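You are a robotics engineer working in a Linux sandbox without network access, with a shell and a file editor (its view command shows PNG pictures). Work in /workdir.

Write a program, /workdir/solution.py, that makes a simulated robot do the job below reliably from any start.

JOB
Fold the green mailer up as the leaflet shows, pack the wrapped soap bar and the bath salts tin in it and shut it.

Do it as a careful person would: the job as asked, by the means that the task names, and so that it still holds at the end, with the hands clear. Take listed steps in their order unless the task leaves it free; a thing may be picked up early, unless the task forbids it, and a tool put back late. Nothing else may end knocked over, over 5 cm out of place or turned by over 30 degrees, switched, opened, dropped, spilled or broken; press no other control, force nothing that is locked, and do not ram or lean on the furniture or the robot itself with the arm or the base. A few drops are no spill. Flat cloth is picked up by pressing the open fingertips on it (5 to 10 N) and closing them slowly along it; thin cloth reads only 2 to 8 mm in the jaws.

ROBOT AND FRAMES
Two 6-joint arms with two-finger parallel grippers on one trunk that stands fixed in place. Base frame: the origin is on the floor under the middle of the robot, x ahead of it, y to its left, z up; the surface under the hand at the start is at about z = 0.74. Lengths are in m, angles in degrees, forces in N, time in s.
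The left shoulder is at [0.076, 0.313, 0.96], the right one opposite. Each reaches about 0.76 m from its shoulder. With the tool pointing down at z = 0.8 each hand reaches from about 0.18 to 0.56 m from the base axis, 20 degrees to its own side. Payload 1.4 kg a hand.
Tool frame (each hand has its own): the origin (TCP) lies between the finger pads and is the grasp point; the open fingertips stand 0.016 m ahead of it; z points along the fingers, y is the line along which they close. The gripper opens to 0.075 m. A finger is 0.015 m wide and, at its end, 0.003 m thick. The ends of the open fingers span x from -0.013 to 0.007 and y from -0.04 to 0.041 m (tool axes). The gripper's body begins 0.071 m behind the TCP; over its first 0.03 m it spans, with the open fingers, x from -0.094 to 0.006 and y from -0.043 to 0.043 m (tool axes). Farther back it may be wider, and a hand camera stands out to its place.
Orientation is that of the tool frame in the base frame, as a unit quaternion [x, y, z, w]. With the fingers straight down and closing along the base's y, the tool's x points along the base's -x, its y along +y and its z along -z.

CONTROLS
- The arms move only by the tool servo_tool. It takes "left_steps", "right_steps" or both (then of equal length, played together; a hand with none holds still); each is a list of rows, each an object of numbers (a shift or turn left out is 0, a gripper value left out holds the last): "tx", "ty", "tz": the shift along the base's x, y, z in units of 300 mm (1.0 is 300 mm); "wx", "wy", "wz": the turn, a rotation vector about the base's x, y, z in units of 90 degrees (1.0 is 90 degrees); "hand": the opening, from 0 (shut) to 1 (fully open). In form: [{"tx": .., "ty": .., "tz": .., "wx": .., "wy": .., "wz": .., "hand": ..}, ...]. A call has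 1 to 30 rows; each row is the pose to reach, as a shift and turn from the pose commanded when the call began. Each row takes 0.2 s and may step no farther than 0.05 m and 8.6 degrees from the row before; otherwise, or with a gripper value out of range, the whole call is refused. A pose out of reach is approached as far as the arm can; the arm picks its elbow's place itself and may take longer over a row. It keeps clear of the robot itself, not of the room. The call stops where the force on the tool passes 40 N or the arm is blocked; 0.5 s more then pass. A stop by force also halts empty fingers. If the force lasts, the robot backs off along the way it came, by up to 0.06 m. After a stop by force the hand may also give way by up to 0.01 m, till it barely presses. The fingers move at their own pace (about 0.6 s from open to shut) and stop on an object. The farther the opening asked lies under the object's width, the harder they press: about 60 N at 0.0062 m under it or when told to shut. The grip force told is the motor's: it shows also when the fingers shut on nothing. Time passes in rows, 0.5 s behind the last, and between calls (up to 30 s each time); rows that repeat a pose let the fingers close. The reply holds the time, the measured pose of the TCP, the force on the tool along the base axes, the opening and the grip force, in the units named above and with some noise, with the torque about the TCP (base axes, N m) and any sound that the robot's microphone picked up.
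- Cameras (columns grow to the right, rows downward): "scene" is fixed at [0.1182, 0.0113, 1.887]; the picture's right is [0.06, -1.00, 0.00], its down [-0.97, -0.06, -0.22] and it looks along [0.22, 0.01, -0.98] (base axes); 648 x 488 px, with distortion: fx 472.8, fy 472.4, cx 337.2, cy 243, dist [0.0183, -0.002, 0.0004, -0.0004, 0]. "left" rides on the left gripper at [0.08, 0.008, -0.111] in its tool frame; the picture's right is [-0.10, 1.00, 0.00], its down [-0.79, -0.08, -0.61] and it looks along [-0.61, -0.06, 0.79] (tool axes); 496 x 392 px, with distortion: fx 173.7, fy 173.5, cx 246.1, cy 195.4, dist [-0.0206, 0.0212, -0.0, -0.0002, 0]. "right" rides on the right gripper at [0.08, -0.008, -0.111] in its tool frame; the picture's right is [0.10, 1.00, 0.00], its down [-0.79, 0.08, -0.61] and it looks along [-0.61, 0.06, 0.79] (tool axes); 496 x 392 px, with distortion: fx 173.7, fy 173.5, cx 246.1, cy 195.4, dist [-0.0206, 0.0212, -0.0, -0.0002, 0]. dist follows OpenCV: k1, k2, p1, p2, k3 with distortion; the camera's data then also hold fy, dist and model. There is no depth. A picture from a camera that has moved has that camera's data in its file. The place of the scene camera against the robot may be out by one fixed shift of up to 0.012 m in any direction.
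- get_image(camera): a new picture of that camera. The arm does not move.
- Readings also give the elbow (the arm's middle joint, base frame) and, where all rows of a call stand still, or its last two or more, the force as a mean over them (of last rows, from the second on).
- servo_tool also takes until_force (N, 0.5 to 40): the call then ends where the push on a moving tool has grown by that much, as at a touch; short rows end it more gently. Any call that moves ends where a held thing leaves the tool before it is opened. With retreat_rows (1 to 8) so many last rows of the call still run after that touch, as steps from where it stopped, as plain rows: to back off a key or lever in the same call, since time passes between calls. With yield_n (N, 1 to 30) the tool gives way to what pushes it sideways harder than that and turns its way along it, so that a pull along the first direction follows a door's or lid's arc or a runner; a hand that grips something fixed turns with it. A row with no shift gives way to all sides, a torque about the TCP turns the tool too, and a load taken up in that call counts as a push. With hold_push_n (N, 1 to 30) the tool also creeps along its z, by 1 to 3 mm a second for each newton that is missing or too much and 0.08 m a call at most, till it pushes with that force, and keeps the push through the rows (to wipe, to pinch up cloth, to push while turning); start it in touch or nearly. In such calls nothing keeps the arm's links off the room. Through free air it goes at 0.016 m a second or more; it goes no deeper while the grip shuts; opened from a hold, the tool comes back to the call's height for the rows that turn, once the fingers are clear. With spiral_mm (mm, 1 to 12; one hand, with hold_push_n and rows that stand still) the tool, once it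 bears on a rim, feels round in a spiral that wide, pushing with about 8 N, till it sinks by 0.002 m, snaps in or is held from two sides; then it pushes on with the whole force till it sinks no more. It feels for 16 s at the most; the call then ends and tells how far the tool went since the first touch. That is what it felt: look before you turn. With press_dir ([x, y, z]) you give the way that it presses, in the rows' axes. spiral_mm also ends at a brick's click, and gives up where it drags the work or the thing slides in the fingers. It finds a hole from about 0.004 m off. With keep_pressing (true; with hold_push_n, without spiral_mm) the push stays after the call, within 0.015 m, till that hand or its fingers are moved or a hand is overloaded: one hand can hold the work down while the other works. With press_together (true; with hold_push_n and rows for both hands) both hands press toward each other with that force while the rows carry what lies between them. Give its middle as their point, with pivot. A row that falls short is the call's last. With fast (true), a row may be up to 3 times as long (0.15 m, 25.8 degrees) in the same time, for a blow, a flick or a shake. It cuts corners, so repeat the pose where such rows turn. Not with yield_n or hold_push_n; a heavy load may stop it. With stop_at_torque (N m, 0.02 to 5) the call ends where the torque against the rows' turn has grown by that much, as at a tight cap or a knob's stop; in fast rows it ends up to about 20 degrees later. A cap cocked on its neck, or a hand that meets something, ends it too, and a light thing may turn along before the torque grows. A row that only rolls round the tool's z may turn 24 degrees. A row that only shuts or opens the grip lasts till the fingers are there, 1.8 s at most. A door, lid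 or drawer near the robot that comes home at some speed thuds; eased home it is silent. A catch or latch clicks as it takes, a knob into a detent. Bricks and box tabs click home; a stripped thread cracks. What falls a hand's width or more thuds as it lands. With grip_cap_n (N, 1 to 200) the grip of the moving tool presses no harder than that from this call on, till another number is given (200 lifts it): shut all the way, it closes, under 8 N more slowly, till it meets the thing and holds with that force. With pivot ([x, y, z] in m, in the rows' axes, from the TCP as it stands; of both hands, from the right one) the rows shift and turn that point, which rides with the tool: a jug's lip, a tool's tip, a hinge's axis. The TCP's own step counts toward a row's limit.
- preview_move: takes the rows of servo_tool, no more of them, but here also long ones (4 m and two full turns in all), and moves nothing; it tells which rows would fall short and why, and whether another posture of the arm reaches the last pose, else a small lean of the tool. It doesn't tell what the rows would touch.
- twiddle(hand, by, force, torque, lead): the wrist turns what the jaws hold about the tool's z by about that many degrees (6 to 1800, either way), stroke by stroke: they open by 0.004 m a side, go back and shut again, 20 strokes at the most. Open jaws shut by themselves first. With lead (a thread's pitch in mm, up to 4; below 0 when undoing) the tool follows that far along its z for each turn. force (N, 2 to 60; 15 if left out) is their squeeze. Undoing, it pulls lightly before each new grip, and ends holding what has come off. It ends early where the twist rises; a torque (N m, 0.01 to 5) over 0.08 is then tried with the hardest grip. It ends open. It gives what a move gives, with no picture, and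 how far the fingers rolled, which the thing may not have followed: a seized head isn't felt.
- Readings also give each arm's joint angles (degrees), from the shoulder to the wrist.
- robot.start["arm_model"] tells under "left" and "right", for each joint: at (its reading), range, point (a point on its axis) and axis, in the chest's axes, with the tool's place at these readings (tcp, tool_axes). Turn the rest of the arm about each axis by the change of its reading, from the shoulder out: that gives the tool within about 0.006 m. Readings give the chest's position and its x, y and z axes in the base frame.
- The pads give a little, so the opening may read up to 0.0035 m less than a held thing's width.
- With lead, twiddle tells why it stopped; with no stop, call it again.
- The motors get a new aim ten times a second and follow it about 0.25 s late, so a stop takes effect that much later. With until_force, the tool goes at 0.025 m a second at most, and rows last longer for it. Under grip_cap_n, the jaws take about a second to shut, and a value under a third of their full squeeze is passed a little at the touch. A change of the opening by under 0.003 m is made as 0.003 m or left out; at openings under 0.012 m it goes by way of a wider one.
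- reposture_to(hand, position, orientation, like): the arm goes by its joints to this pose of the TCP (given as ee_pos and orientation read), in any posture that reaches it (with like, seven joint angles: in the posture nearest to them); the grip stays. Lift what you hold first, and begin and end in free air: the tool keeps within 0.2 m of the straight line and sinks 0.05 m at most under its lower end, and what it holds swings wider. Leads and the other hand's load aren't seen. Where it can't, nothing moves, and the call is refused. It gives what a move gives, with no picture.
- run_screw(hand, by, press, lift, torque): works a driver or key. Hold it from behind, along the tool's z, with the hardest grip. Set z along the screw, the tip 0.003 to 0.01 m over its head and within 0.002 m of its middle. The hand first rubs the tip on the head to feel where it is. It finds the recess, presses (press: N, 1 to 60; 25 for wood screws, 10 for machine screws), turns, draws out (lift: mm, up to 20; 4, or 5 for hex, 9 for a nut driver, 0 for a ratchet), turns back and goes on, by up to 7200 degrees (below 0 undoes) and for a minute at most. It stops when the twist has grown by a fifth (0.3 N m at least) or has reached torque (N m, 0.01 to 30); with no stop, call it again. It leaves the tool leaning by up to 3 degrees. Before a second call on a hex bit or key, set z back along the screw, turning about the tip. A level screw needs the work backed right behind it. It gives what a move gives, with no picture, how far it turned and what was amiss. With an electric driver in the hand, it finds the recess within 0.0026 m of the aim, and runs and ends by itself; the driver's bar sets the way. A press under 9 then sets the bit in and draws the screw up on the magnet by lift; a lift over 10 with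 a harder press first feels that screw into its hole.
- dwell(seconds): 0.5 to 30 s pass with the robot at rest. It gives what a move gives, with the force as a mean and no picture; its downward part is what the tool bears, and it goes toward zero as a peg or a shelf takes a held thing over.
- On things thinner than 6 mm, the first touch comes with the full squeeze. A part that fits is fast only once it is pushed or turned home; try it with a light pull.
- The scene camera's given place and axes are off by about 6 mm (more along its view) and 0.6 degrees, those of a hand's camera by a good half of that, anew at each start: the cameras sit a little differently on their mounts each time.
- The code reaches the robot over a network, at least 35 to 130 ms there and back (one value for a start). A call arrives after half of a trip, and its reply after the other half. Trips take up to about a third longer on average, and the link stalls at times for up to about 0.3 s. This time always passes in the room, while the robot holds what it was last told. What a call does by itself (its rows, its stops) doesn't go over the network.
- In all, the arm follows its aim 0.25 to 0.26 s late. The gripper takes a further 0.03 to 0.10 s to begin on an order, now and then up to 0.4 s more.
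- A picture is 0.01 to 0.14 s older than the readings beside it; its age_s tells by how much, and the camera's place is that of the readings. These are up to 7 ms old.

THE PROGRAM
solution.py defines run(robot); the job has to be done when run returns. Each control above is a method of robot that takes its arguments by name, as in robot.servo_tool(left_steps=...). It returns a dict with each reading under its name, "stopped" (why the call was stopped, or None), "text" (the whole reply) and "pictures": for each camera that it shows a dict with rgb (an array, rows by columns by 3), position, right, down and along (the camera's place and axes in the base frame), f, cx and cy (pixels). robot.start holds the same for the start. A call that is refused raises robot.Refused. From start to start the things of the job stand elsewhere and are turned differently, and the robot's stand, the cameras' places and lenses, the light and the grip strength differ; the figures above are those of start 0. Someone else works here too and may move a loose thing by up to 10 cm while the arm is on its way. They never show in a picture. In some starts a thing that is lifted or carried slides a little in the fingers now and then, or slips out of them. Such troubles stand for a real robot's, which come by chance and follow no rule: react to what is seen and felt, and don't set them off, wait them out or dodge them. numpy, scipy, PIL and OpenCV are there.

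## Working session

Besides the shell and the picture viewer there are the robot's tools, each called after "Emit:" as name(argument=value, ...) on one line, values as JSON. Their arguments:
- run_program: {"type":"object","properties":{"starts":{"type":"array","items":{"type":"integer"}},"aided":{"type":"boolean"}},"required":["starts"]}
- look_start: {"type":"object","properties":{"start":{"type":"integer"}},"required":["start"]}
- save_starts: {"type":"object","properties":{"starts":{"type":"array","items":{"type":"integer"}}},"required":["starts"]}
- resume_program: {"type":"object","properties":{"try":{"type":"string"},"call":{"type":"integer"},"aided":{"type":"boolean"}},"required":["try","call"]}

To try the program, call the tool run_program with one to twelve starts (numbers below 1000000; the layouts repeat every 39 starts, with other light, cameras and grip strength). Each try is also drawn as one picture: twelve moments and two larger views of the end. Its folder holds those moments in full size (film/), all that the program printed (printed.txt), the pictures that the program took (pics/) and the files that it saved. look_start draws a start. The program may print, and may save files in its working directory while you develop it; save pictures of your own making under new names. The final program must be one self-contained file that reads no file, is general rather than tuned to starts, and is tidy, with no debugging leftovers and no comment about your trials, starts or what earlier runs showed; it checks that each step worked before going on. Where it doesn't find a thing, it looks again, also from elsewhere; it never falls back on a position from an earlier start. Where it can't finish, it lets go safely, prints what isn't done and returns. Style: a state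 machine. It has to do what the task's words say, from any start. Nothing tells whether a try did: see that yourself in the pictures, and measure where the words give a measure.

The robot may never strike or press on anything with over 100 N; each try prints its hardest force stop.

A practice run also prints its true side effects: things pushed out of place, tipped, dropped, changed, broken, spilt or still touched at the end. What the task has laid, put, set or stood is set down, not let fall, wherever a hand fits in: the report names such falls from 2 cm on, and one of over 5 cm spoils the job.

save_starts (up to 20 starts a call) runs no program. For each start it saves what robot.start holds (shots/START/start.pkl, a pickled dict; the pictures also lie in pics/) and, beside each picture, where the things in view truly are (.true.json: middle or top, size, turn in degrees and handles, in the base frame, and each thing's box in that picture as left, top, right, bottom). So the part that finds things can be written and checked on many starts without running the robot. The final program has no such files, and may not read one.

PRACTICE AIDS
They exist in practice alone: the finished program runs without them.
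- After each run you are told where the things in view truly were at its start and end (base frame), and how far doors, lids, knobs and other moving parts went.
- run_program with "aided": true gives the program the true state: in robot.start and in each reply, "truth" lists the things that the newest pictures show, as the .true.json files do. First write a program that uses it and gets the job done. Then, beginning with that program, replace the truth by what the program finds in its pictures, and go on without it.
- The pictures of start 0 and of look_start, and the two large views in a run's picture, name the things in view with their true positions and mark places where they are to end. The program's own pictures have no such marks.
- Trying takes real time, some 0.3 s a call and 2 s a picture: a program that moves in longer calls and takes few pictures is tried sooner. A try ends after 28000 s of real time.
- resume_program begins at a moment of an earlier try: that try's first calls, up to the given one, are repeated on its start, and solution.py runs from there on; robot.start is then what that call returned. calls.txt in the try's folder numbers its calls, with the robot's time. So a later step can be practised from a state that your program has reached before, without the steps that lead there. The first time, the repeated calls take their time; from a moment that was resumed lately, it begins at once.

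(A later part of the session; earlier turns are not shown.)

Emit:
run_program(starts=[69,70,71,72,73,74,75,76,77,65], aided=true)

```text
start 69: the program ran to its end; ended at 1174 s after 548 calls; force stops 1, the hardest at 40 N; side effects: none; picture: runs/147_start69/film.png
truly, at the start (base frame, m): green mailer middle [0.374, 0.081, 0.741], turned -72.0 degrees; wrapped soap bar middle [0.504, 0.126, 0.751], turned 71.0 degrees; green mailer inside top [0.378, 0.083, 0.742], turned -72.0 degrees; bath salts tin middle [0.493, -0.295, 0.749], turned -110.0 degrees; green mailer right front ear middle [0.329, -0.053, 0.741], turned to -0.0 degrees (shut 90.0, open 0.0); green mailer right inner wall middle [0.433, -0.097, 0.741], turned to 0.0 degrees (shut 90.0, open 0.0); green mailer right wall top middle [0.423, -0.066, 0.741], turned to 0.0 degrees (shut 90.0, open 0.0); green mailer right outer wall middle [0.412, -0.034, 0.741], turned to 0.0 degrees (shut 90.0, open 0.0); green mailer front wall middle [0.292, 0.054, 0.741], turned to -0.0 degrees (shut 90.0, open 0.0); green mailer left front ear middle [0.257, 0.162, 0.741], turned to -0.0 degrees (shut 90.0, open 0.0); green mailer left outer wall middle [0.336, 0.197, 0.741], turned to 0.0 degrees (shut 90.0, open 0.0); green mailer left wall top middle [0.325, 0.229, 0.741], turned to 0.0 degrees (shut 90.0, open 0.0); green mailer left inner wall middle [0.315, 0.26, 0.741], turned to 0.0 degrees (shut 90.0, open 0.0); green mailer right back ear middle [0.491, 0.001, 0.741], turned to 0.0 degrees (shut 90.0, open 0.0); green mailer left back ear middle [0.419, 0.216, 0.741], turned to 0.0 degrees (shut 90.0, open 0.0); green mailer back wall middle [0.457, 0.109, 0.741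], turned to -0.0 degrees (shut 90.0, open 0.0)
truly, at the end (base frame, m): green mailer left wall top middle [0.374, 0.106, 0.803], turned to 88.6 degrees (shut 90.0, open 0.0); green mailer left outer wall middle [0.374, 0.108, 0.772], turned to 89.6 degrees (shut 90.0, open 0.0); green mailer left inner wall middle [0.374, 0.104, 0.773], turned to 91.2 degrees (shut 90.0, open 0.0); green mailer right wall top middle [0.382, -0.071, 0.803], turned to 87.8 degrees (shut 90.0, open 0.0); green mailer right outer wall middle [0.382, -0.073, 0.772], turned to 89.6 degrees (shut 90.0, open 0.0); green mailer right inner wall middle [0.382, -0.068, 0.773], turned to 91.8 degrees (shut 90.0, open 0.0); green mailer right lid wing middle [0.382, -0.063, 0.778], turned to 95.2 degrees (shut 90.0, open 0.0); green mailer lid middle [0.379, 0.018, 0.801], turned to 91.5 degrees (shut 90.0, open 0.0); green mailer front wall middle [0.322, 0.015, 0.772], turned to 89.4 degrees (shut 90.0, open 0.0); green mailer tuck flap middle [0.324, 0.015, 0.771], turned to 88.1 degrees (shut 90.0, open 0.0); green mailer back wall middle [0.434, 0.02, 0.772], turned to 90.7 degrees (shut 90.0, open 0.0)
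truly, parts that move: green mailer right front ear turns from 90 (shut) to 0 (open) degrees: -0 at the start, -27.7 to 165.5 on the way, 89.5 at the end; green mailer right inner wall turns from 90 (shut) to 0 (open) degrees: 0 at the start, 0 to 107.7 on the way, 91.8 at the end; green mailer right wall top turns from 90 (shut) to 0 (open) degrees: 0 at the start, -0.5 to 101.2 on the way, 87.8 at the end; green mailer right outer wall turns from 90 (shut) to 0 (open) degrees: 0 at the start, -0.1 to 90.4 on the way, 89.6 at the end; green mailer front wall turns from 90 (shut) to 0 (open) degrees: -0 at the start, -0 to 149.4 on the way, 89.4 at the end; green mailer left front ear turns from 90 (shut) to 0 (open) degrees: -0 at the start, -27.7 to 166.1 on the way, 89.5 at the end; green mailer left outer wall turns from 90 (shut) to 0 (open) degrees: 0 at the start, -0.1 to 90.4 on the way, 89.6 at the end; green mailer left wall top turns from 90 (shut) to 0 (open) degrees: 0 at the start, -0.6 to 101.4 on the way, 88.6 at the end
Done: the mailer is folded, packed and shut.

start 70: the program ran to its end; ended at 1193 s after 550 calls; force stops 0; side effects: none; picture: runs/147_start70/film.png
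truly, at the start (base frame, m): green mailer middle [0.464, 0.068, 0.741], turned -102.0 degrees; wrapped soap bar middle [0.444, 0.356, 0.749], turned -81.0 degrees; green mailer inside top [0.468, 0.067, 0.742], turned -102.0 degrees; bath salts tin middle [0.59, -0.28, 0.749], turned 82.0 degrees; green mailer right front ear middle [0.357, -0.025, 0.741], turned to -0.0 degrees (shut 90.0, open 0.0); green mailer right inner wall middle [0.425, -0.116, 0.741], turned to 0.0 degrees (shut 90.0, open 0.0); green mailer right wall top middle [0.432, -0.084, 0.741], turned to 0.0 degrees (shut 90.0, open 0.0); green mailer right outer wall middle [0.439, -0.051, 0.741], turned to -0.0 degrees (shut 90.0, open 0.0); green mailer front wall middle [0.379, 0.086, 0.741], turned to 0.0 degrees (shut 90.0, open 0.0); green mailer right back ear middle [0.524, -0.06, 0.741], turned to 0.0 degrees (shut 90.0, open 0.0); green mailer back wall middle [0.549, 0.05, 0.741], turned to -0.0 degrees (shut 90.0, open 0.0); green mailer right lid wing middle [0.613, -0.072, 0.741], turned to 0.0 degrees (shut 90.0, open 0.0); green mailer left front ear middle [0.404, 0.196, 0.741], turned to -0.0 degrees (shut 90.0, open 0.0); green mailer left outer wall middle [0.489, 0.187, 0.741], turned to -0.0 degrees (shut 90.0, open 0.0); green mailer lid middle [0.633, 0.032, 0.741], turned to -0.0 degrees (shut 90.0, open 0.0); green mailer left inner wall middle [0.503, 0.252, 0.741], turned to 0.0 degrees (shut 90.0, open 0.0)
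truly, at the end (base frame, m): green mailer left wall top middle [0.363, 0.116, 0.803], turned to 88.9 degrees (shut 90.0, open 0.0); green mailer left outer wall middle [0.362, 0.119, 0.772], turned to 89.6 degrees (shut 90.0, open 0.0); green mailer left inner wall middle [0.363, 0.114, 0.773], turned to 90.9 degrees (shut 90.0, open 0.0); green mailer right wall top middle [0.393, -0.059, 0.803], turned to 90.0 degrees (shut 90.0, open 0.0); green mailer right outer wall middle [0.393, -0.061, 0.772], turned to 89.6 degrees (shut 90.0, open 0.0); green mailer right inner wall middle [0.392, -0.056, 0.773], turned to 89.6 degrees (shut 90.0, open 0.0); green mailer lid middle [0.378, 0.029, 0.801], turned to 91.5 degrees (shut 90.0, open 0.0); green mailer front wall middle [0.322, 0.019, 0.772], turned to 89.4 degrees (shut 90.0, open 0.0); green mailer tuck flap middle [0.324, 0.02, 0.771], turned to 88.1 degrees (shut 90.0, open 0.0); green mailer back wall middle [0.432, 0.038, 0.772], turned to 90.7 degrees (shut 90.0, open 0.0)
truly, parts that move: green mailer right front ear turns from 90 (shut) to 0 (open) degrees: -0 at the start, -29.8 to 171.4 on the way, 89.5 at the end; green mailer right inner wall turns from 90 (shut) to 0 (open) degrees: 0 at the start, 0 to 108.2 on the way, 89.6 at the end; green mailer right wall top turns from 90 (shut) to 0 (open) degrees: 0 at the start, -0.8 to 101.1 on the way, 90 at the end; green mailer right outer wall turns from 90 (shut) to 0 (open) degrees: -0 at the start, -0.1 to 90.4 on the way, 89.6 at the end; green mailer front wall turns from 90 (shut) to 0 (open) degrees: 0 at the start, 0 to 150.8 on the way, 89.4 at the end; green mailer right back ear turns from 90 (shut) to 0 (open) degrees: 0 at the start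, -91.2 to 148.4 on the way, 89.5 at the end; green mailer back wall turns from 90 (shut) to 0 (open) degrees: -0 at the start, -0 to 163.6 on the way, 90.7 at the end; green mailer right lid wing turns from 90 (shut) to 0 (open) degrees: 0 at the start, -1.1 to 162.2 on the way, 94.5 at the end
Done: the mailer is folded, packed and shut.

start 71: the program ran to its end; ended at 1157 s after 541 calls; force stops 0; side effects: none; picture: runs/147_start71/film.png
truly, at the start (base frame, m): green mailer middle [0.354, -0.027, 0.741], turned -125.0 degrees; wrapped soap bar middle [0.513, 0.226, 0.749], turned 108.0 degrees; green mailer inside top [0.357, -0.03, 0.742], turned -125.0 degrees; bath salts tin middle [0.522, -0.232, 0.751], turned 88.0 degrees; green mailer left front ear middle [0.349, 0.114, 0.741], turned to -0.0 degrees (shut 90.0, open 0.0); green mailer front wall middle [0.283, 0.023, 0.741], turned to 0.0 degrees (shut 90.0, open 0.0); green mailer left outer wall middle [0.424, 0.072, 0.741], turned to -0.0 degrees (shut 90.0, open 0.0); green mailer left wall top middle [0.443, 0.099, 0.741], turned to -0.0 degrees (shut 90.0, open 0.0); green mailer left inner wall middle [0.462, 0.126, 0.741], turned to -0.0 degrees (shut 90.0, open 0.0); green mailer left back ear middle [0.489, 0.016, 0.741], turned to -0.0 degrees (shut 90.0, open 0.0); green mailer right front ear middle [0.218, -0.07, 0.741], turned to 0.0 degrees (shut 90.0, open 0.0); green mailer back wall middle [0.425, -0.078, 0.741], turned to 0.0 degrees (shut 90.0, open 0.0); green mailer right outer wall middle [0.283, -0.127, 0.741], turned to 0.0 degrees (shut 90.0, open 0.0); green mailer right wall top middle [0.264, -0.154, 0.741], turned to -0.0 degrees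 (shut 90.0, open 0.0); green mailer right back ear middle [0.358, -0.169, 0.741], turned to 0.0 degrees (shut 90.0, open 0.0); green mailer left lid wing middle [0.557, -0.042, 0.741], turned to 0.0 degrees (shut 90.0, open 0.0)
truly, at the end (base frame, m): green mailer middle [0.401, 0.022, 0.741], turned -89.0 degrees; green mailer left wall top middle [0.399, 0.111, 0.803], turned to 87.8 degrees (shut 90.0, open 0.0); green mailer left outer wall middle [0.399, 0.113, 0.772], turned to 89.6 degrees (shut 90.0, open 0.0); green mailer left inner wall middle [0.399, 0.109, 0.773], turned to 92.0 degrees (shut 90.0, open 0.0); green mailer right wall top middle [0.403, -0.066, 0.803], turned to 87.7 degrees (shut 90.0, open 0.0); green mailer right outer wall middle [0.403, -0.069, 0.772], turned to 89.6 degrees (shut 90.0, open 0.0); green mailer right inner wall middle [0.403, -0.063, 0.773], turned to 91.6 degrees (shut 90.0, open 0.0); green mailer right lid wing middle [0.402, -0.058, 0.778], turned to 95.5 degrees (shut 90.0, open 0.0); green mailer front wall middle [0.345, 0.021, 0.772], turned to 89.4 degrees (shut 90.0, open 0.0); green mailer tuck flap middle [0.347, 0.021, 0.771], turned to 88.1 degrees (shut 90.0, open 0.0); green mailer lid middle [0.401, 0.022, 0.801], turned to 91.5 degrees (shut 90.0, open 0.0); green mailer back wall middle [0.456, 0.024, 0.772], turned to 90.7 degrees (shut 90.0, open 0.0)
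truly, parts that move: green mailer left front ear turns from 90 (shut) to 0 (open) degrees: -0 at the start, -27.4 to 165.2 on the way, 89.5 at the end; green mailer front wall turns from 90 (shut) to 0 (open) degrees: 0 at the start, 0 to 148.9 on the way, 89.4 at the end; green mailer left outer wall turns from 90 (shut) to 0 (open) degrees: -0 at the start, -0 to 90.4 on the way, 89.6 at the end; green mailer left wall top turns from 90 (shut) to 0 (open) degrees: -0 at the start, -0.6 to 101.5 on the way, 87.8 at the end; green mailer left inner wall turns from 90 (shut) to 0 (open) degrees: -0 at the start, -0 to 108 on the way, 92 at the end; green mailer left back ear turns from 90 (shut) to 0 (open) degrees: -0 at the start, -79.9 to 157.8 on the way, 89.5 at the end; green mailer right front ear turns from 90 (shut) to 0 (open) degrees: 0 at the start, -27.4 to 163.2 on the way, 89.5 at the end; green mailer back wall turns from 90 (shut) to 0 (open) degrees: 0 at the start, 0 to 164.1 on the way, 90.7 at the end
Done: the mailer is folded, packed and shut.

start 72: the program ran to its end; ended at 1177 s after 533 calls; force stops 0; side effects: none; picture: runs/147_start72/film.png
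truly, at the start (base frame, m): green mailer middle [0.356, -0.064, 0.741], turned -97.0 degrees; wrapped soap bar middle [0.706, -0.015, 0.749], turned -44.0 degrees; green mailer inside top [0.36, -0.065, 0.742], turned -97.0 degrees; bath salts tin middle [0.427, -0.374, 0.749], turned -123.0 degrees; green mailer right inner wall middle [0.334, -0.251, 0.741], turned to 0.0 degrees (shut 90.0, open 0.0); green mailer right wall top middle [0.338, -0.219, 0.741], turned to 0.0 degrees (shut 90.0, open 0.0); green mailer right outer wall middle [0.342, -0.186, 0.741], turned to -0.0 degrees (shut 90.0, open 0.0); green mailer right back ear middle [0.428, -0.187, 0.741], turned to 0.0 degrees (shut 90.0, open 0.0); green mailer right front ear middle [0.258, -0.167, 0.741], turned to -0.0 degrees (shut 90.0, open 0.0); green mailer right lid wing middle [0.517, -0.19, 0.741], turned to 0.0 degrees (shut 90.0, open 0.0); green mailer back wall middle [0.443, -0.075, 0.741], turned to -0.0 degrees (shut 90.0, open 0.0); green mailer front wall middle [0.27, -0.054, 0.741], turned to 0.0 degrees (shut 90.0, open 0.0); green mailer lid middle [0.528, -0.085, 0.741], turned to -0.0 degrees (shut 90.0, open 0.0); green mailer tuck flap middle [0.61, -0.094, 0.741], turned to -0.0 degrees (shut 90.0, open 0.0); green mailer left inner wall middle [0.379, 0.122, 0.741], turned to 0.0 degrees (shut 90.0, open 0.0); green mailer left back ear middle [0.455, 0.038, 0.741], turned to 0.0 degrees (shut 90.0, open 0.0)
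truly, at the end (base frame, m): green mailer left wall top middle [0.394, 0.114, 0.803], turned to 88.6 degrees (shut 90.0, open 0.0); green mailer left outer wall middle [0.394, 0.117, 0.772], turned to 89.6 degrees (shut 90.0, open 0.0); green mailer left inner wall middle [0.395, 0.112, 0.773], turned to 91.1 degrees (shut 90.0, open 0.0); green mailer right wall top middle [0.414, -0.062, 0.803], turned to 87.0 degrees (shut 90.0, open 0.0); green mailer right outer wall middle [0.414, -0.064, 0.772], turned to 89.6 degrees (shut 90.0, open 0.0); green mailer right lid wing middle [0.413, -0.054, 0.778], turned to 93.5 degrees (shut 90.0, open 0.0); green mailer lid middle [0.404, 0.026, 0.801], turned to 91.5 degrees (shut 90.0, open 0.0); green mailer front wall middle [0.348, 0.02, 0.772], turned to 89.4 degrees (shut 90.0, open 0.0)
truly, parts that move: green mailer right inner wall turns from 90 (shut) to 0 (open) degrees: 0 at the start, -0.1 to 108.5 on the way, 92.3 at the end; green mailer right wall top turns from 90 (shut) to 0 (open) degrees: 0 at the start, -0.9 to 88.3 on the way, 87 at the end; green mailer right outer wall turns from 90 (shut) to 0 (open) degrees: -0 at the start, -0.1 to 90.4 on the way, 89.6 at the end; green mailer right back ear turns from 90 (shut) to 0 (open) degrees: 0 at the start, -79.2 to 153 on the way, 89.5 at the end; green mailer right front ear turns from 90 (shut) to 0 (open) degrees: -0 at the start, -34.5 to 160.2 on the way, 89.5 at the end; green mailer right lid wing turns from 90 (shut) to 0 (open) degrees: 0 at the start, 0 to 158.6 on the way, 93.5 at the end; green mailer back wall turns from 90 (shut) to 0 (open) degrees: -0 at the start, -0.1 to 163.8 on the way, 91.2 at the end; green mailer front wall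 turns from 90 (shut) to 0 (open) degrees: 0 at the start, 0 to 151.7 on the way, 89.4 at the end
Done: the mailer is folded, packed and shut.

start 73: the program ran to its end; ended at 1158 s after 519 calls; force stops 2, the hardest at 40 N; side effects: none; picture: runs/147_start73/film.png
truly, at the start (base frame, m): green mailer middle [0.423, -0.085, 0.741], turned -62.0 degrees; wrapped soap bar middle [0.552, 0.221, 0.749], turned -58.0 degrees; green mailer inside top [0.427, -0.083, 0.742], turned -62.0 degrees; bath salts tin middle [0.557, -0.287, 0.75], turned 59.0 degrees; green mailer right front ear middle [0.401, -0.225, 0.741], turned to -0.0 degrees (shut 90.0, open 0.0); green mailer left inner wall middle [0.335, 0.081, 0.741], turned to 0.0 degrees (shut 90.0, open 0.0); green mailer right inner wall middle [0.511, -0.252, 0.741], turned to -0.0 degrees (shut 90.0, open 0.0)
truly, at the end (base frame, m): green mailer left wall top middle [0.396, 0.091, 0.803], turned to 88.4 degrees (shut 90.0, open 0.0); green mailer left outer wall middle [0.396, 0.094, 0.772], turned to 89.6 degrees (shut 90.0, open 0.0); green mailer left inner wall middle [0.396, 0.089, 0.773], turned to 91.3 degrees (shut 90.0, open 0.0); green mailer right wall top middle [0.4, -0.086, 0.803], turned to 88.3 degrees (shut 90.0, open 0.0); green mailer right outer wall middle [0.4, -0.088, 0.772], turned to 89.6 degrees (shut 90.0, open 0.0); green mailer right inner wall middle [0.4, -0.083, 0.773], turned to 91.2 degrees (shut 90.0, open 0.0); green mailer lid middle [0.399, 0.003, 0.801], turned to 91.5 degrees (shut 90.0, open 0.0); green mailer front wall middle [0.342, 0.001, 0.772], turned to 89.4 degrees (shut 90.0, open 0.0); green mailer tuck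 flap middle [0.344, 0.001, 0.771], turned to 88.1 degrees (shut 90.0, open 0.0)
truly, parts that move: green mailer right front ear turns from 90 (shut) to 0 (open) degrees: -0 at the start, -22 to 164.6 on the way, 89.5 at the end; green mailer left inner wall turns from 90 (shut) to 0 (open) degrees: 0 at the start, -0.3 to 108.2 on the way, 91.3 at the end; green mailer right inner wall turns from 90 (shut) to 0 (open) degrees: -0 at the start, -0.1 to 102.9 on the way, 91.2 at the end; green mailer front wall turns from 90 (shut) to 0 (open) degrees: -0 at the start, -0 to 147.1 on the way, 89.4 at the end; green mailer right wall top turns from 90 (shut) to 0 (open) degrees: -0 at the start, -0.5 to 101.4 on the way, 88.3 at the end; green mailer right outer wall turns from 90 (shut) to 0 (open) degrees: -0 at the start, -0.1 to 90.4 on the way, 89.6 at the end; green mailer left wall top turns from 90 (shut) to 0 (open) degrees: 0 at the start, -1.5 to 101.2 on the way, 88.4 at the end; green mailer left front ear turns from 90 (shut) to 0 (open) degrees: -0 at the start, -22 to 163.4 on the way, 89.5 at the end
Done: the mailer is folded, packed and shut.

start 74: the program ran to its end; ended at 1130 s after 526 calls; force stops 0; side effects: none; picture: runs/147_start74/film.png
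truly, at the start (base frame, m): green mailer middle [0.295, 0.081, 0.741], turned -107.0 degrees; wrapped soap bar middle [0.428, 0.263, 0.749], turned -96.0 degrees; green mailer inside top [0.299, 0.08, 0.742], turned -107.0 degrees; bath salts tin middle [0.536, -0.212, 0.749], turned -16.0 degrees; green mailer left front ear middle [0.246, 0.214, 0.741], turned to -0.0 degrees (shut 90.0, open 0.0); green mailer left outer wall middle [0.33, 0.198, 0.741], turned to -0.0 degrees (shut 90.0, open 0.0); green mailer left wall top middle [0.34, 0.23, 0.741], turned to 0.0 degrees (shut 90.0, open 0.0); green mailer front wall middle [0.212, 0.106, 0.741], turned to 0.0 degrees (shut 90.0, open 0.0); green mailer left inner wall middle [0.349, 0.261, 0.741], turned to 0.0 degrees (shut 90.0, open 0.0); green mailer left back ear middle [0.409, 0.165, 0.741], turned to 0.0 degrees (shut 90.0, open 0.0); green mailer back wall middle [0.378, 0.056, 0.741], turned to -0.0 degrees (shut 90.0, open 0.0); green mailer right front ear middle [0.18, -0.002, 0.741], turned to -0.0 degrees (shut 90.0, open 0.0); green mailer left lid wing middle [0.492, 0.132, 0.741], turned to 0.0 degrees (shut 90.0, open 0.0); green mailer right outer wall middle [0.259, -0.036, 0.741], turned to -0.0 degrees (shut 90.0, open 0.0); green mailer lid middle [0.46, 0.031, 0.741], turned to -0.0 degrees (shut 90.0, open 0.0); green mailer right back ear middle [0.344, -0.052, 0.741], turned to 0.0 degrees (shut 90.0, open 0.0)
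truly, at the end (base frame, m): green mailer left wall top middle [0.398, 0.109, 0.803], turned to 89.4 degrees (shut 90.0, open 0.0); green mailer left outer wall middle [0.398, 0.112, 0.772], turned to 89.6 degrees (shut 90.0, open 0.0); green mailer left inner wall middle [0.398, 0.107, 0.773], turned to 89.9 degrees (shut 90.0, open 0.0); green mailer right wall top middle [0.418, -0.067, 0.803], turned to 90.2 degrees (shut 90.0, open 0.0); green mailer right outer wall middle [0.419, -0.069, 0.772], turned to 89.6 degrees (shut 90.0, open 0.0); green mailer right lid wing middle [0.418, -0.058, 0.778], turned to 95.5 degrees (shut 90.0, open 0.0); green mailer lid middle [0.409, 0.021, 0.801], turned to 91.5 degrees (shut 90.0, open 0.0); green mailer front wall middle [0.352, 0.015, 0.772], turned to 89.4 degrees (shut 90.0, open 0.0); green mailer back wall middle [0.463, 0.028, 0.772], turned to 90.7 degrees (shut 90.0, open 0.0)
truly, parts that move: green mailer left front ear turns from 90 (shut) to 0 (open) degrees: -0 at the start, -35.9 to 159.3 on the way, 89.5 at the end; green mailer left outer wall turns from 90 (shut) to 0 (open) degrees: -0 at the start, -0.1 to 90.4 on the way, 89.6 at the end; green mailer left wall top turns from 90 (shut) to 0 (open) degrees: 0 at the start, -0.8 to 102.4 on the way, 89.4 at the end; green mailer front wall turns from 90 (shut) to 0 (open) degrees: 0 at the start, 0 to 152 on the way, 89.4 at the end; green mailer left inner wall turns from 90 (shut) to 0 (open) degrees: 0 at the start, -0.1 to 104.3 on the way, 89.9 at the end; green mailer left back ear turns from 90 (shut) to 0 (open) degrees: 0 at the start, -78.8 to 154.4 on the way, 89.5 at the end; green mailer back wall turns from 90 (shut) to 0 (open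) degrees: -0 at the start, -0 to 163.7 on the way, 90.7 at the end; green mailer right front ear turns from 90 (shut) to 0 (open) degrees: -0 at the start, -35.9 to 163.4 on the way, 89.5 at the end
Done: the mailer is folded, packed and shut.

start 75: the program ran to its end; ended at 1146 s after 530 calls; force stops 0; side effects: none; picture: runs/147_start75/film.png
truly, at the start (base frame, m): green mailer middle [0.323, -0.104, 0.741], turned -109.0 degrees; wrapped soap bar middle [0.538, 0.234, 0.749], turned 141.0 degrees; green mailer inside top [0.326, -0.105, 0.742], turned -109.0 degrees; bath salts tin middle [0.377, -0.318, 0.749], turned 87.0 degrees; green mailer right outer wall middle [0.282, -0.219, 0.741], turned to -0.0 degrees (shut 90.0, open 0.0); green mailer right back ear middle [0.366, -0.239, 0.741], turned to 0.0 degrees (shut 90.0, open 0.0); green mailer right wall top middle [0.271, -0.25, 0.741], turned to 0.0 degrees (shut 90.0, open 0.0); green mailer right inner wall middle [0.261, -0.281, 0.741], turned to 0.0 degrees (shut 90.0, open 0.0); green mailer right front ear middle [0.205, -0.182, 0.741], turned to -0.0 degrees (shut 90.0, open 0.0); green mailer back wall middle [0.405, -0.132, 0.741], turned to -0.0 degrees (shut 90.0, open 0.0); green mailer right lid wing middle [0.452, -0.261, 0.741], turned to 0.0 degrees (shut 90.0, open 0.0); green mailer front wall middle [0.241, -0.075, 0.741], turned to 0.0 degrees (shut 90.0, open 0.0); green mailer lid middle [0.486, -0.161, 0.741], turned to -0.0 degrees (shut 90.0, open 0.0); green mailer left back ear middle [0.441, -0.025, 0.741], turned to 0.0 degrees (shut 90.0, open 0.0); green mailer tuck flap middle [0.564, -0.188, 0.741], turned to -0.0 degrees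 (shut 90.0, open 0.0); green mailer left outer wall middle [0.363, 0.012, 0.741], turned to -0.0 degrees (shut 90.0, open 0.0)
truly, at the end (base frame, m): green mailer middle [0.411, 0.019, 0.741], turned -80.0 degrees; green mailer left wall top middle [0.395, 0.106, 0.803], turned to 88.5 degrees (shut 90.0, open 0.0); green mailer left outer wall middle [0.395, 0.108, 0.772], turned to 89.6 degrees (shut 90.0, open 0.0); green mailer left inner wall middle [0.396, 0.104, 0.773], turned to 91.3 degrees (shut 90.0, open 0.0); green mailer left lid wing middle [0.397, 0.098, 0.778], turned to 95.1 degrees (shut 90.0, open 0.0); green mailer right wall top middle [0.427, -0.068, 0.803], turned to 88.8 degrees (shut 90.0, open 0.0); green mailer right outer wall middle [0.428, -0.071, 0.772], turned to 89.6 degrees (shut 90.0, open 0.0); green mailer right inner wall middle [0.427, -0.066, 0.773], turned to 90.7 degrees (shut 90.0, open 0.0); green mailer lid middle [0.412, 0.019, 0.801], turned to 91.5 degrees (shut 90.0, open 0.0); leaflet middle [0.663, -0.404, 0.873], turned -111.0 degrees; green mailer front wall middle [0.356, 0.009, 0.772], turned to 89.4 degrees (shut 90.0, open 0.0); green mailer back wall middle [0.466, 0.029, 0.772], turned to 90.7 degrees (shut 90.0, open 0.0)
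truly, parts that move: green mailer right outer wall turns from 90 (shut) to 0 (open) degrees: -0 at the start, -0.1 to 90.4 on the way, 89.6 at the end; green mailer right back ear turns from 90 (shut) to 0 (open) degrees: 0 at the start, -77.4 to 152.7 on the way, 89.5 at the end; green mailer right wall top turns from 90 (shut) to 0 (open) degrees: 0 at the start, -0.6 to 101.7 on the way, 88.8 at the end; green mailer right inner wall turns from 90 (shut) to 0 (open) degrees: 0 at the start, -0.1 to 103 on the way, 90.7 at the end; green mailer right front ear turns from 90 (shut) to 0 (open) degrees: -0 at the start, -32.4 to 165.1 on the way, 89.5 at the end; green mailer back wall turns from 90 (shut) to 0 (open) degrees: -0 at the start, -0.1 to 163.1 on the way, 90.7 at the end; green mailer right lid wing turns from 90 (shut) to 0 (open) degrees: 0 at the start, 0 to 161.9 on the way, 95.4 at the end; green mailer front wall turns from 90 (shut) to 0 (open) degrees: 0 at the start, 0 to 151.3 on the way, 89.4 at the end
Done: the mailer is folded, packed and shut.

start 76: the program ran to its end; ended at 1264 s after 570 calls; force stops 0; side effects: none; picture: runs/147_start76/film.png
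truly, at the start (base frame, m): green mailer middle [0.328, 0.162, 0.741], turned -67.0 degrees; wrapped soap bar middle [0.417, 0.332, 0.751], turned 1.0 degrees; green mailer inside top [0.331, 0.164, 0.742], turned -67.0 degrees; bath salts tin middle [0.39, -0.189, 0.749], turned -39.0 degrees; green mailer right front ear middle [0.294, 0.024, 0.741], turned to -0.0 degrees (shut 90.0, open 0.0); green mailer right wall top middle [0.389, 0.019, 0.741], turned to -0.0 degrees (shut 90.0, open 0.0); green mailer right outer wall middle [0.376, 0.05, 0.741], turned to -0.0 degrees (shut 90.0, open 0.0); green mailer right inner wall middle [0.402, -0.011, 0.741], turned to -0.0 degrees (shut 90.0, open 0.0); green mailer front wall middle [0.248, 0.128, 0.741], turned to 0.0 degrees (shut 90.0, open 0.0); green mailer right back ear middle [0.451, 0.092, 0.741], turned to 0.0 degrees (shut 90.0, open 0.0); green mailer left inner wall middle [0.253, 0.335, 0.741], turned to -0.0 degrees (shut 90.0, open 0.0); green mailer back wall middle [0.408, 0.196, 0.741], turned to -0.0 degrees (shut 90.0, open 0.0); green mailer left front ear middle [0.205, 0.232, 0.741], turned to -0.0 degrees (shut 90.0, open 0.0); green mailer left wall top middle [0.266, 0.305, 0.741], turned to -0.0 degrees (shut 90.0, open 0.0); green mailer left outer wall middle [0.28, 0.274, 0.741], turned to 0.0 degrees (shut 90.0, open 0.0); green mailer left back ear middle [0.361, 0.3, 0.741], turned to -0.0 degrees (shut 90.0, open 0.0)
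truly, at the end (base frame, m): green mailer left wall top middle [0.402, 0.106, 0.803], turned to 87.9 degrees (shut 90.0, open 0.0); green mailer left outer wall middle [0.402, 0.109, 0.772], turned to 89.6 degrees (shut 90.0, open 0.0); green mailer left inner wall middle [0.403, 0.104, 0.773], turned to 91.8 degrees (shut 90.0, open 0.0); green mailer right wall top middle [0.419, -0.07, 0.803], turned to 88.6 degrees (shut 90.0, open 0.0); leaflet middle [0.611, -0.263, 0.873], turned -108.0 degrees; green mailer right outer wall middle [0.419, -0.073, 0.772], turned to 89.6 degrees (shut 90.0, open 0.0); green mailer right inner wall middle [0.419, -0.068, 0.773], turned to 90.7 degrees (shut 90.0, open 0.0); green mailer lid middle [0.411, 0.018, 0.801], turned to 91.5 degrees (shut 90.0, open 0.0); green mailer front wall middle [0.355, 0.013, 0.772], turned to 89.4 degrees (shut 90.0, open 0.0)
truly, parts that move: green mailer right front ear turns from 90 (shut) to 0 (open) degrees: -0 at the start, -33.9 to 159.9 on the way, 89.5 at the end; green mailer right wall top turns from 90 (shut) to 0 (open) degrees: -0 at the start, -0.7 to 98.5 on the way, 88.6 at the end; green mailer right outer wall turns from 90 (shut) to 0 (open) degrees: -0 at the start, -0.1 to 90.4 on the way, 89.6 at the end; green mailer right inner wall turns from 90 (shut) to 0 (open) degrees: -0 at the start, -0 to 107.8 on the way, 90.7 at the end; green mailer front wall turns from 90 (shut) to 0 (open) degrees: 0 at the start, 0 to 151.6 on the way, 89.4 at the end; green mailer right back ear turns from 90 (shut) to 0 (open) degrees: 0 at the start, -79.9 to 152.4 on the way, 89.5 at the end; green mailer left inner wall turns from 90 (shut) to 0 (open) degrees: -0 at the start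, -0 to 107.6 on the way, 91.8 at the end; green mailer back wall turns from 90 (shut) to 0 (open) degrees: -0 at the start, -0.1 to 164.1 on the way, 90.7 at the end
Done: the mailer is folded, packed and shut.

start 77: the program ran to its end; ended at 1123 s after 497 calls; force stops 0; side effects: none; picture: runs/147_start77/film.png
truly, at the start (base frame, m): green mailer middle [0.313, 0.039, 0.741], turned -108.0 degrees; wrapped soap bar middle [0.397, 0.351, 0.749], turned 117.0 degrees; green mailer inside top [0.317, 0.038, 0.742], turned -108.0 degrees; bath salts tin middle [0.505, -0.201, 0.749], turned -96.0 degrees; green mailer left front ear middle [0.267, 0.173, 0.741], turned to -0.0 degrees (shut 90.0, open 0.0); green mailer left outer wall middle [0.351, 0.155, 0.741], turned to -0.0 degrees (shut 90.0, open 0.0); green mailer left wall top middle [0.361, 0.187, 0.741], turned to 0.0 degrees (shut 90.0, open 0.0); green mailer left inner wall middle [0.371, 0.218, 0.741], turned to 0.0 degrees (shut 90.0, open 0.0); green mailer front wall middle [0.23, 0.066, 0.741], turned to 0.0 degrees (shut 90.0, open 0.0); green mailer left back ear middle [0.429, 0.12, 0.741], turned to 0.0 degrees (shut 90.0, open 0.0); green mailer back wall middle [0.396, 0.012, 0.741], turned to -0.0 degrees (shut 90.0, open 0.0); green mailer right front ear middle [0.197, -0.042, 0.741], turned to -0.0 degrees (shut 90.0, open 0.0); green mailer left lid wing middle [0.511, 0.086, 0.741], turned to 0.0 degrees (shut 90.0, open 0.0); green mailer right outer wall middle [0.275, -0.077, 0.741], turned to -0.0 degrees (shut 90.0, open 0.0); green mailer lid middle [0.477, -0.014, 0.741], turned to -0.0 degrees (shut 90.0, open 0.0); green mailer right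 back ear middle [0.359, -0.095, 0.741], turned to 0.0 degrees (shut 90.0, open 0.0)
truly, at the end (base frame, m): green mailer middle [0.403, 0.005, 0.741], turned -86.0 degrees; green mailer left wall top middle [0.398, 0.093, 0.803], turned to 88.4 degrees (shut 90.0, open 0.0); green mailer left outer wall middle [0.397, 0.096, 0.772], turned to 89.6 degrees (shut 90.0, open 0.0); green mailer left inner wall middle [0.398, 0.091, 0.773], turned to 91.3 degrees (shut 90.0, open 0.0); green mailer right wall top middle [0.409, -0.084, 0.803], turned to 89.5 degrees (shut 90.0, open 0.0); green mailer right outer wall middle [0.409, -0.086, 0.772], turned to 89.6 degrees (shut 90.0, open 0.0); green mailer right inner wall middle [0.409, -0.081, 0.773], turned to 90.0 degrees (shut 90.0, open 0.0); green mailer lid middle [0.404, 0.005, 0.801], turned to 91.5 degrees (shut 90.0, open 0.0); green mailer front wall middle [0.347, 0.001, 0.772], turned to 89.4 degrees (shut 90.0, open 0.0); green mailer back wall middle [0.459, 0.008, 0.772], turned to 90.7 degrees (shut 90.0, open 0.0); leaflet middle [0.692, -0.324, 0.873], turned -88.0 degrees
truly, parts that move: green mailer left front ear turns from 90 (shut) to 0 (open) degrees: -0 at the start, -54.1 to 158.2 on the way, 89.5 at the end; green mailer left outer wall turns from 90 (shut) to 0 (open) degrees: -0 at the start, -0.1 to 90.4 on the way, 89.6 at the end; green mailer left wall top turns from 90 (shut) to 0 (open) degrees: 0 at the start, -0.4 to 101.2 on the way, 88.4 at the end; green mailer left inner wall turns from 90 (shut) to 0 (open) degrees: 0 at the start, 0 to 107.5 on the way, 91.3 at the end; green mailer front wall turns from 90 (shut) to 0 (open) degrees: 0 at the start, 0 to 158 on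 the way, 89.4 at the end; green mailer left back ear turns from 90 (shut) to 0 (open) degrees: 0 at the start, -80 to 153.4 on the way, 89.5 at the end; green mailer back wall turns from 90 (shut) to 0 (open) degrees: -0 at the start, -0 to 164.1 on the way, 90.7 at the end; green mailer right front ear turns from 90 (shut) to 0 (open) degrees: -0 at the start, -60.8 to 164.9 on the way, 89.5 at the end
Done: the mailer is folded, packed and shut.

start 65: the program ran to its end; ended at 1300 s after 591 calls; force stops 0; side effects: none; picture: runs/147_start65/film.png
truly, at the start (base frame, m): green mailer middle [0.391, -0.011, 0.741], turned 45.0 degrees; wrapped soap bar middle [0.526, 0.312, 0.749], turned -106.0 degrees; green mailer inside top [0.388, -0.008, 0.742], turned 45.0 degrees; bath salts tin middle [0.466, -0.251, 0.749], turned 74.0 degrees; green mailer lid middle [0.268, 0.111, 0.741], turned to -0.0 degrees (shut 90.0, open 0.0); green mailer back wall middle [0.329, 0.051, 0.741], turned to -0.0 degrees (shut 90.0, open 0.0); green mailer right lid wing middle [0.342, 0.187, 0.741], turned to 0.0 degrees (shut 90.0, open 0.0); green mailer right back ear middle [0.41, 0.13, 0.741], turned to 0.0 degrees (shut 90.0, open 0.0); green mailer tuck flap middle [0.21, 0.17, 0.741], turned to -0.0 degrees (shut 90.0, open 0.0); green mailer left lid wing middle [0.193, 0.037, 0.741], turned to 0.0 degrees (shut 90.0, open 0.0); green mailer left back ear middle [0.25, -0.03, 0.741], turned to 0.0 degrees (shut 90.0, open 0.0); green mailer right outer wall middle [0.477, 0.076, 0.741], turned to -0.0 degrees (shut 90.0, open 0.0); green mailer right wall top middle [0.5, 0.099, 0.741], turned to 0.0 degrees (shut 90.0, open 0.0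); green mailer left outer wall middle [0.305, -0.097, 0.741], turned to -0.0 degrees (shut 90.0, open 0.0); green mailer right inner wall middle [0.524, 0.123, 0.741], turned to 0.0 degrees (shut 90.0, open 0.0); green mailer front wall middle [0.452, -0.072, 0.741], turned to 0.0 degrees (shut 90.0, open 0.0)
truly, at the end (base frame, m): green mailer left wall top middle [0.399, 0.106, 0.803], turned to 88.0 degrees (shut 90.0, open 0.0); green mailer left outer wall middle [0.398, 0.108, 0.772], turned to 89.6 degrees (shut 90.0, open 0.0); green mailer left inner wall middle [0.399, 0.103, 0.773], turned to 91.7 degrees (shut 90.0, open 0.0); green mailer right wall top middle [0.409, -0.072, 0.803], turned to 87.9 degrees (shut 90.0, open 0.0); green mailer right outer wall middle [0.409, -0.074, 0.772], turned to 89.6 degrees (shut 90.0, open 0.0); green mailer right inner wall middle [0.409, -0.069, 0.773], turned to 91.4 degrees (shut 90.0, open 0.0); green mailer lid middle [0.404, 0.017, 0.801], turned to 91.5 degrees (shut 90.0, open 0.0); green mailer front wall middle [0.348, 0.014, 0.772], turned to 89.4 degrees (shut 90.0, open 0.0); green mailer back wall middle [0.459, 0.02, 0.772], turned to 90.7 degrees (shut 90.0, open 0.0)
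truly, parts that move: green mailer lid turns from 90 (shut) to 0 (open) degrees: -0 at the start, -67.7 to 91.5 on the way, 91.5 at the end; green mailer back wall turns from 90 (shut) to 0 (open) degrees: -0 at the start, -0.1 to 164 on the way, 90.7 at the end; green mailer right lid wing turns from 90 (shut) to 0 (open) degrees: 0 at the start, 0 to 156.3 on the way, 92 at the end; green mailer right back ear turns from 90 (shut) to 0 (open) degrees: 0 at the start, -79.8 to 145.4 on the way, 89.5 at the end; green mailer tuck flap turns from 90 (shut) to 0 (open) degrees: -0 at the start, -0.3 to 112.2 on the way, 88.1 at the end; green mailer left lid wing turns from 90 (shut) to 0 (open) degrees: 0 at the start, 0 to 164.2 on the way, 96.8 at the end; green mailer left back ear turns from 90 (shut) to 0 (open) degrees: 0 at the start, -91.9 to 152.5 on the way, 89.5 at the end; green mailer right outer wall turns from 90 (shut) to 0 (open) degrees: -0 at the start, -0.1 to 90.4 on the way, 89.6 at the end
Done: the mailer is folded, packed and shut.
```

```bash
cd /workdir && cp old/final_139.py solution.py; cat > odd <<'EOF'
#!/bin/bash
# odd RUN : retries, troubles and stops of each try
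for d in runs/$1_start*; do echo "== $d $(cat $d/printed.txt | cut -c1-150)"; grep -E "^STEP" $d/log.txt | grep -vE " 1$" | sed 's/STEP //' | tr '\n' ';'; echo; grep -E "TROUBLE|GIVE|Traceback|TEXT.*(stopped|thud|left the)|harder|slid in" $d/log.txt | grep -v "TROUBLE a move was stopped" | sed -E 's/tip \[[^]]*\] //; s/: the force on the tool passed its limit at//; s/\(the readings.*//' | cut -c1-110; done
EOF
chmod +x odd; ./odd 147
```

```text
== runs/147_start65 Done: the mailer is folded, packed and shut.
lift the front wall 2;lift the front wall 3;lift the front wall 4;lift the lid's wing 2;fold the left ears in 2;fold the left ears in 3;
== runs/147_start69 Done: the mailer is folded, packed and shut.
lift the front wall 2;lift the front wall 3;fold the left ears in 2;pack the tin 2;
   TEXT 363 stopped in row 5 (right hand) 40 N 
   TEXT 477 stopped in row 8 (right hand): the held thing left the tool; the commanded pose is now the measure
TROUBLE the tin is not in the fingers
== runs/147_start70 Done: the mailer is folded, packed and shut.
lift the front wall 2;fold the right ears in 2;fold the right ears in 3;
TROUBLE the soap is not in the fingers
== runs/147_start71 Done: the mailer is folded, packed and shut.
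lift the front wall 2;lift the front wall 3;lift the lid's wing 2;
== runs/147_start72 Done: the mailer is folded, packed and shut.
roll the right wall in 2;
   [305] harder 16 right box [101.9 -14.4  56. ] err [-6.5 -9.1  0.3] [-0.5  2.2 -0.5] F [1.5, 0.4, 21.6] w 0.
   [306] harder 19 right box [102.3 -13.4  56.3] err [-5.5 -9.5  0.6] [-0.8  2.3 -0.5] F [-0.3, -0.4, 22.3] w 
   [307] harder 22 right box [104.9 -16.   54.9] err [ -7.9 -12.2  -0.8] [-1.1  2.3 -0.7] F [3.4, 3.4, 21.2] w
   [308] slid in right box [ 97.  -11.1  61.7] err [ -2.6 -14.8   7.2] [-2.1  0.9 -0.3] F [-5.0, -7.1, 7.7] w 
== runs/147_start73 Done: the mailer is folded, packed and shut.

   TEXT 150 stopped in row 9 (right hand) 40 N 
   TEXT 342 stopped in row 4 (right hand) 40 N 
== runs/147_start74 Done: the mailer is folded, packed and shut.
lift the front wall 2;lift the front wall 3;lift the lid's wing 2;
   [329] harder 16 right box [ 99.6 -14.   39. ] err [ -6.3  -6.7 -16.7] [-1.8  2.  -0.7] F [0.5, 3.0, 8.6] w 
== runs/147_start75 Done: the mailer is folded, packed and shut.
lift the front wall 2;roll the right wall in 2;
   TEXT 295 stopped in row 11 (right hand): the arm was blocked; the commanded pose is now the measured one
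== runs/147_start76 Done: the mailer is folded, packed and shut.
lift the front wall 2;lift the front wall 3;
TROUBLE the tin is not in the fingers
   [350] harder 16 right box [ 98.4 -13.9  40.5] err [ -7.3  -4.  -15.2] [-1.2  2.4 -0.5] F [2.3, 4.6, 7.1] w 
== runs/147_start77 Done: the mailer is folded, packed and shut.
fold the back wall up 2;
```

```bash
cd /workdir && ls && ls old | tail -5 && wc -l solution.py src/*.py && cmp solution.py old/final_139.py && echo same
```

```text
dsum
exp
final.py
last
lg
ls1
mk.py
mku
odd
old
pic
pics
rl
rs
runs
shots
solution.py
src
start0
steps
tmp
wl
src_134
src_135
src_137
src_139
src_147
  2210 solution.py
   118 src/a_geo.py
    62 src/b_cam.py
   129 src/c_arm.py
   170 src/d_rig.py
   137 src/e_model.py
   160 src/f_see.py
   130 src/f_table.py
   142 src/f_track.py
   149 src/g_job.py
   180 src/h_fold.py
   213 src/i_walls.py
   166 src/j_lid.py
   232 src/k_move.py
   102 src/l_plan.py
   173 src/m_machine.py
  4473 total
same
```

```bash
cd /workdir && cat src/m_machine.py
```

```text
# ---------------------------------------------------------------- the order of work

PATIENCE = 10                 # so many troubles without progress end the work


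class Step:
    """One step: what it is for, how it is done, and how it shows that it is done.

    needs are the steps whose results it builds on, and outcome gives the expected angle and the range of each crease it bends.
    """

    def __init__(self, purpose, act, done, tries=4, needs=(), **outcome):
        self.purpose, self.act, self.done, self.tries, self.needs, self.outcome = purpose, act, done, tries, needs, outcome


def bent(least, *panels):
    return lambda job: sum(job.box.angles[panel] for panel in panels) >= least


def ear_step(s, wall):
    ear = ear_name(s, wall)
    return Step(f'fold the {HAND[s]} ears in', lambda job: job.fold_ear(s, wall), bent(68, ear), **{ear: (88, 30)})


def side_steps(s):
    outer, top, inner = (name + LETTER[s] for name in ('outer', 'top', 'inner'))
    lift = Step(f'lift the {HAND[s]} flap', lambda job: job.lift_flap(s), bent(9, outer, top, inner), 8,
                **{top: (2, 4), inner: (12, 14)})
    return [lift, Step(f'roll the {HAND[s]} wall in', lambda job: job.roll_side(s), lambda job: job.locked(top), 5, [lift],
                       **{outer: (85, 30), top: (90, 10), inner: (90, 40)})]


def wing_steps(s):
    wing = 'wing' + LETTER[s]
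    bend = Step(f'bend the {HAND[s]} wing', lambda job: job.bend_wing(s), bent(28, wing), **{wing: (40, 25)})
    return [bend, Step(f'fold the {HAND[s]} wing', lambda job: job.fold_wing(s), bent(82, wing), 4, [bend], **{wing: (92, 30)})]


def packing_step(name):
    return Step(f'pack the {name}', lambda job: job.pack(job.things[name]), lambda job: job.holds(job.things[name]), 6)


LIFT_FRONT = Step('lift the front wall', lambda job: job.lift_front(), bent(8, 'front'), 12, front=(14, 18))
LIFT_WING = Step("lift the lid's wing", lambda job: job.lift_wing(),
                 lambda job: bent(20, 'wingL')(job) or RAISE_LID.done(job), 12, wingL=(28, 30))
RAISE_LID = Step('raise the lid', lambda job: job.raise_lid(), bent(24, 'back', 'lid'), 5, [LIFT_WING],
                 back=(36, 25), lid=(0, 20), wingL=(28, 20))
FLAPS = [Step('fold the tuck flap', lambda job: job.fold_tuck(), bent(42, 'tuck'), tuck=(58, 30)),
         *wing_steps(LEFT), *wing_steps(RIGHT)]
CREASE_LID = Step('crease the lid', lambda job: job.crease_lid(), bent(28, 'lid'), 4, FLAPS, lid=(42, 25))
STAGES = [       # the steps of one stage are done with the mailer in one place
    [LIFT_FRONT, LIFT_WING, RAISE_LID],
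    [Step('fold the back wall up', lambda job: job.fold_back_wall(),
          lambda job: job.box.angles['back'] > 72 and job.box.angles['lid'] < 0, 4,
          back=(86, 25), lid=(-30, 25), wingL=(24, 24), earBL=(-20, 30), earBR=(-20, 30)),
     Step('fold the front wall up', lambda job: job.fold_front_wall(), bent(70, 'front'), 4, [LIFT_FRONT],
          front=(88, 30), earFL=(-10, 30), earFR=(-10, 30)),
     *[ear_step(s, wall) for s in (LEFT, RIGHT) for wall in ('back', 'front')], *side_steps(RIGHT), *side_steps(LEFT)],
    FLAPS,
    [packing_step('soap'), packing_step('tin'), CREASE_LID,
     Step('shut the lid', lambda job: job.shut(), lambda job: job.is_shut(), 5, [CREASE_LID], lid=(91, 45), tuck=(88, 35))]]


class Machine:
    """The state machine.  Each state is a method that gives the next state."""

    def __init__(self, job):
        self.job = job
        self.stages = [list(stage) for stage in STAGES]
        self.placed = self.cleared = False
        self.tries = collections.Counter()
        self.outcome, self.troubles = {}, 0

    def run(self):
        state = self.survey
        while state:
            try:
                state = state()
            except (Trouble, ValueError, cv2.error) as trouble:       # a fit to a poor picture may fail outright
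                note('TROUBLE', trouble)
                self.troubles += 1
                self.reason = str(trouble)
                state = self.recover if self.troubles < PATIENCE else self.give_up

    def survey(self):
        self.job.survey()
        return self.clear

    def clear(self):
        """Gets the soap and the tin out of the way of the folding."""
        job = self.job
        for thing in job.things.values():
            for _ in range(4):
                if not job.aside(thing):
                    job.put_aside(thing)
            if not job.aside(thing):
                raise Trouble(f'the {thing.name} stays in the way')
            job.park(HAND[thing.side])
        job.see(job.box.pose)
        self.cleared = True
        return self.choose

    def choose(self):
        """Strikes the steps that are done off the list."""
        while self.stages and self.stages[0][0].done(self.job):
            self.stages[0].pop(0)
            self.troubles = 0
            if not self.stages[0]:
                self.stages.pop(0)
                self.placed = False
        if not self.stages:
            return self.finish
        steps = self.stages[0]
        while wanting := [step for step in steps[0].needs if not step.done(self.job)]:
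            steps.insert(0, wanting[0])
        if self.tries[steps[0]] >= steps[0].tries:
            self.reason = 'it did not work in several tries'
            return self.give_up
        return self.place

    def place(self):
        """Slides the mailer to where there is room for the stage, or for its first steps, unless it stands well enough."""
        job, (step, *rest) = self.job, self.stages[0]
        if self.placed and job.rehearse([step])(job.box.pose) > 2:
            return self.work
        for count in dict.fromkeys((len(rest), len(rest) // 2, 0)):
            goal, room = job.place_for([step, *rest[:count]])
            if room > (7 if count else 2):
                slack = job.rehearse([step, *rest[:count]])
                note('PLACE', goal.t, round(heading(goal.R[:, 0])), count, len(rest), 'room', round(room), 'here', round(slack(job.box.pose)), 'gap', round(gap(job.box.pose, goal), 3))
                if gap(job.box.pose, goal) > 0.04 or slack(job.box.pose) < min(room, AMPLE) - 3:
                    job.bring(goal, slack)
                self.placed = True
                return self.work
        raise Trouble(f'there is no room on the table to {step.purpose}')

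    def work(self):
        step = self.stages[0][0]
        self.job.attempt, self.outcome = self.tries[step], step.outcome
        note('STEP', step.purpose, self.tries[step] + 1)
        save(self.job, machine=self)
        self.tries[step] += 1
        step.act(self.job)
        return self.inspect

    def inspect(self):
        """Looks at what the last step has made of the mailer."""
        job = self.job
        job.see(**{name: hope for name, hope in self.outcome.items() if not job.locked(name)})
        self.outcome = {}
        return self.choose if self.cleared else self.clear

    def recover(self):
        self.job.withdraw()
        if self.job.table is None:
            return self.survey
        following = self.inspect()
        while self.job.lost:
            self.job.search(self.job.things[self.job.lost.pop()])
        return following

    def finish(self):
        self.job.unpin()
        self.job.park()
        print('Done: the mailer is folded, packed and shut.')

    def give_up(self):
        print(f'Not done: {", ".join(dict.fromkeys(step.purpose for stage in self.stages for step in stage))} '
              f'({self.reason}).')
        note('GIVE UP', self.reason)
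        self.job.withdraw()
```

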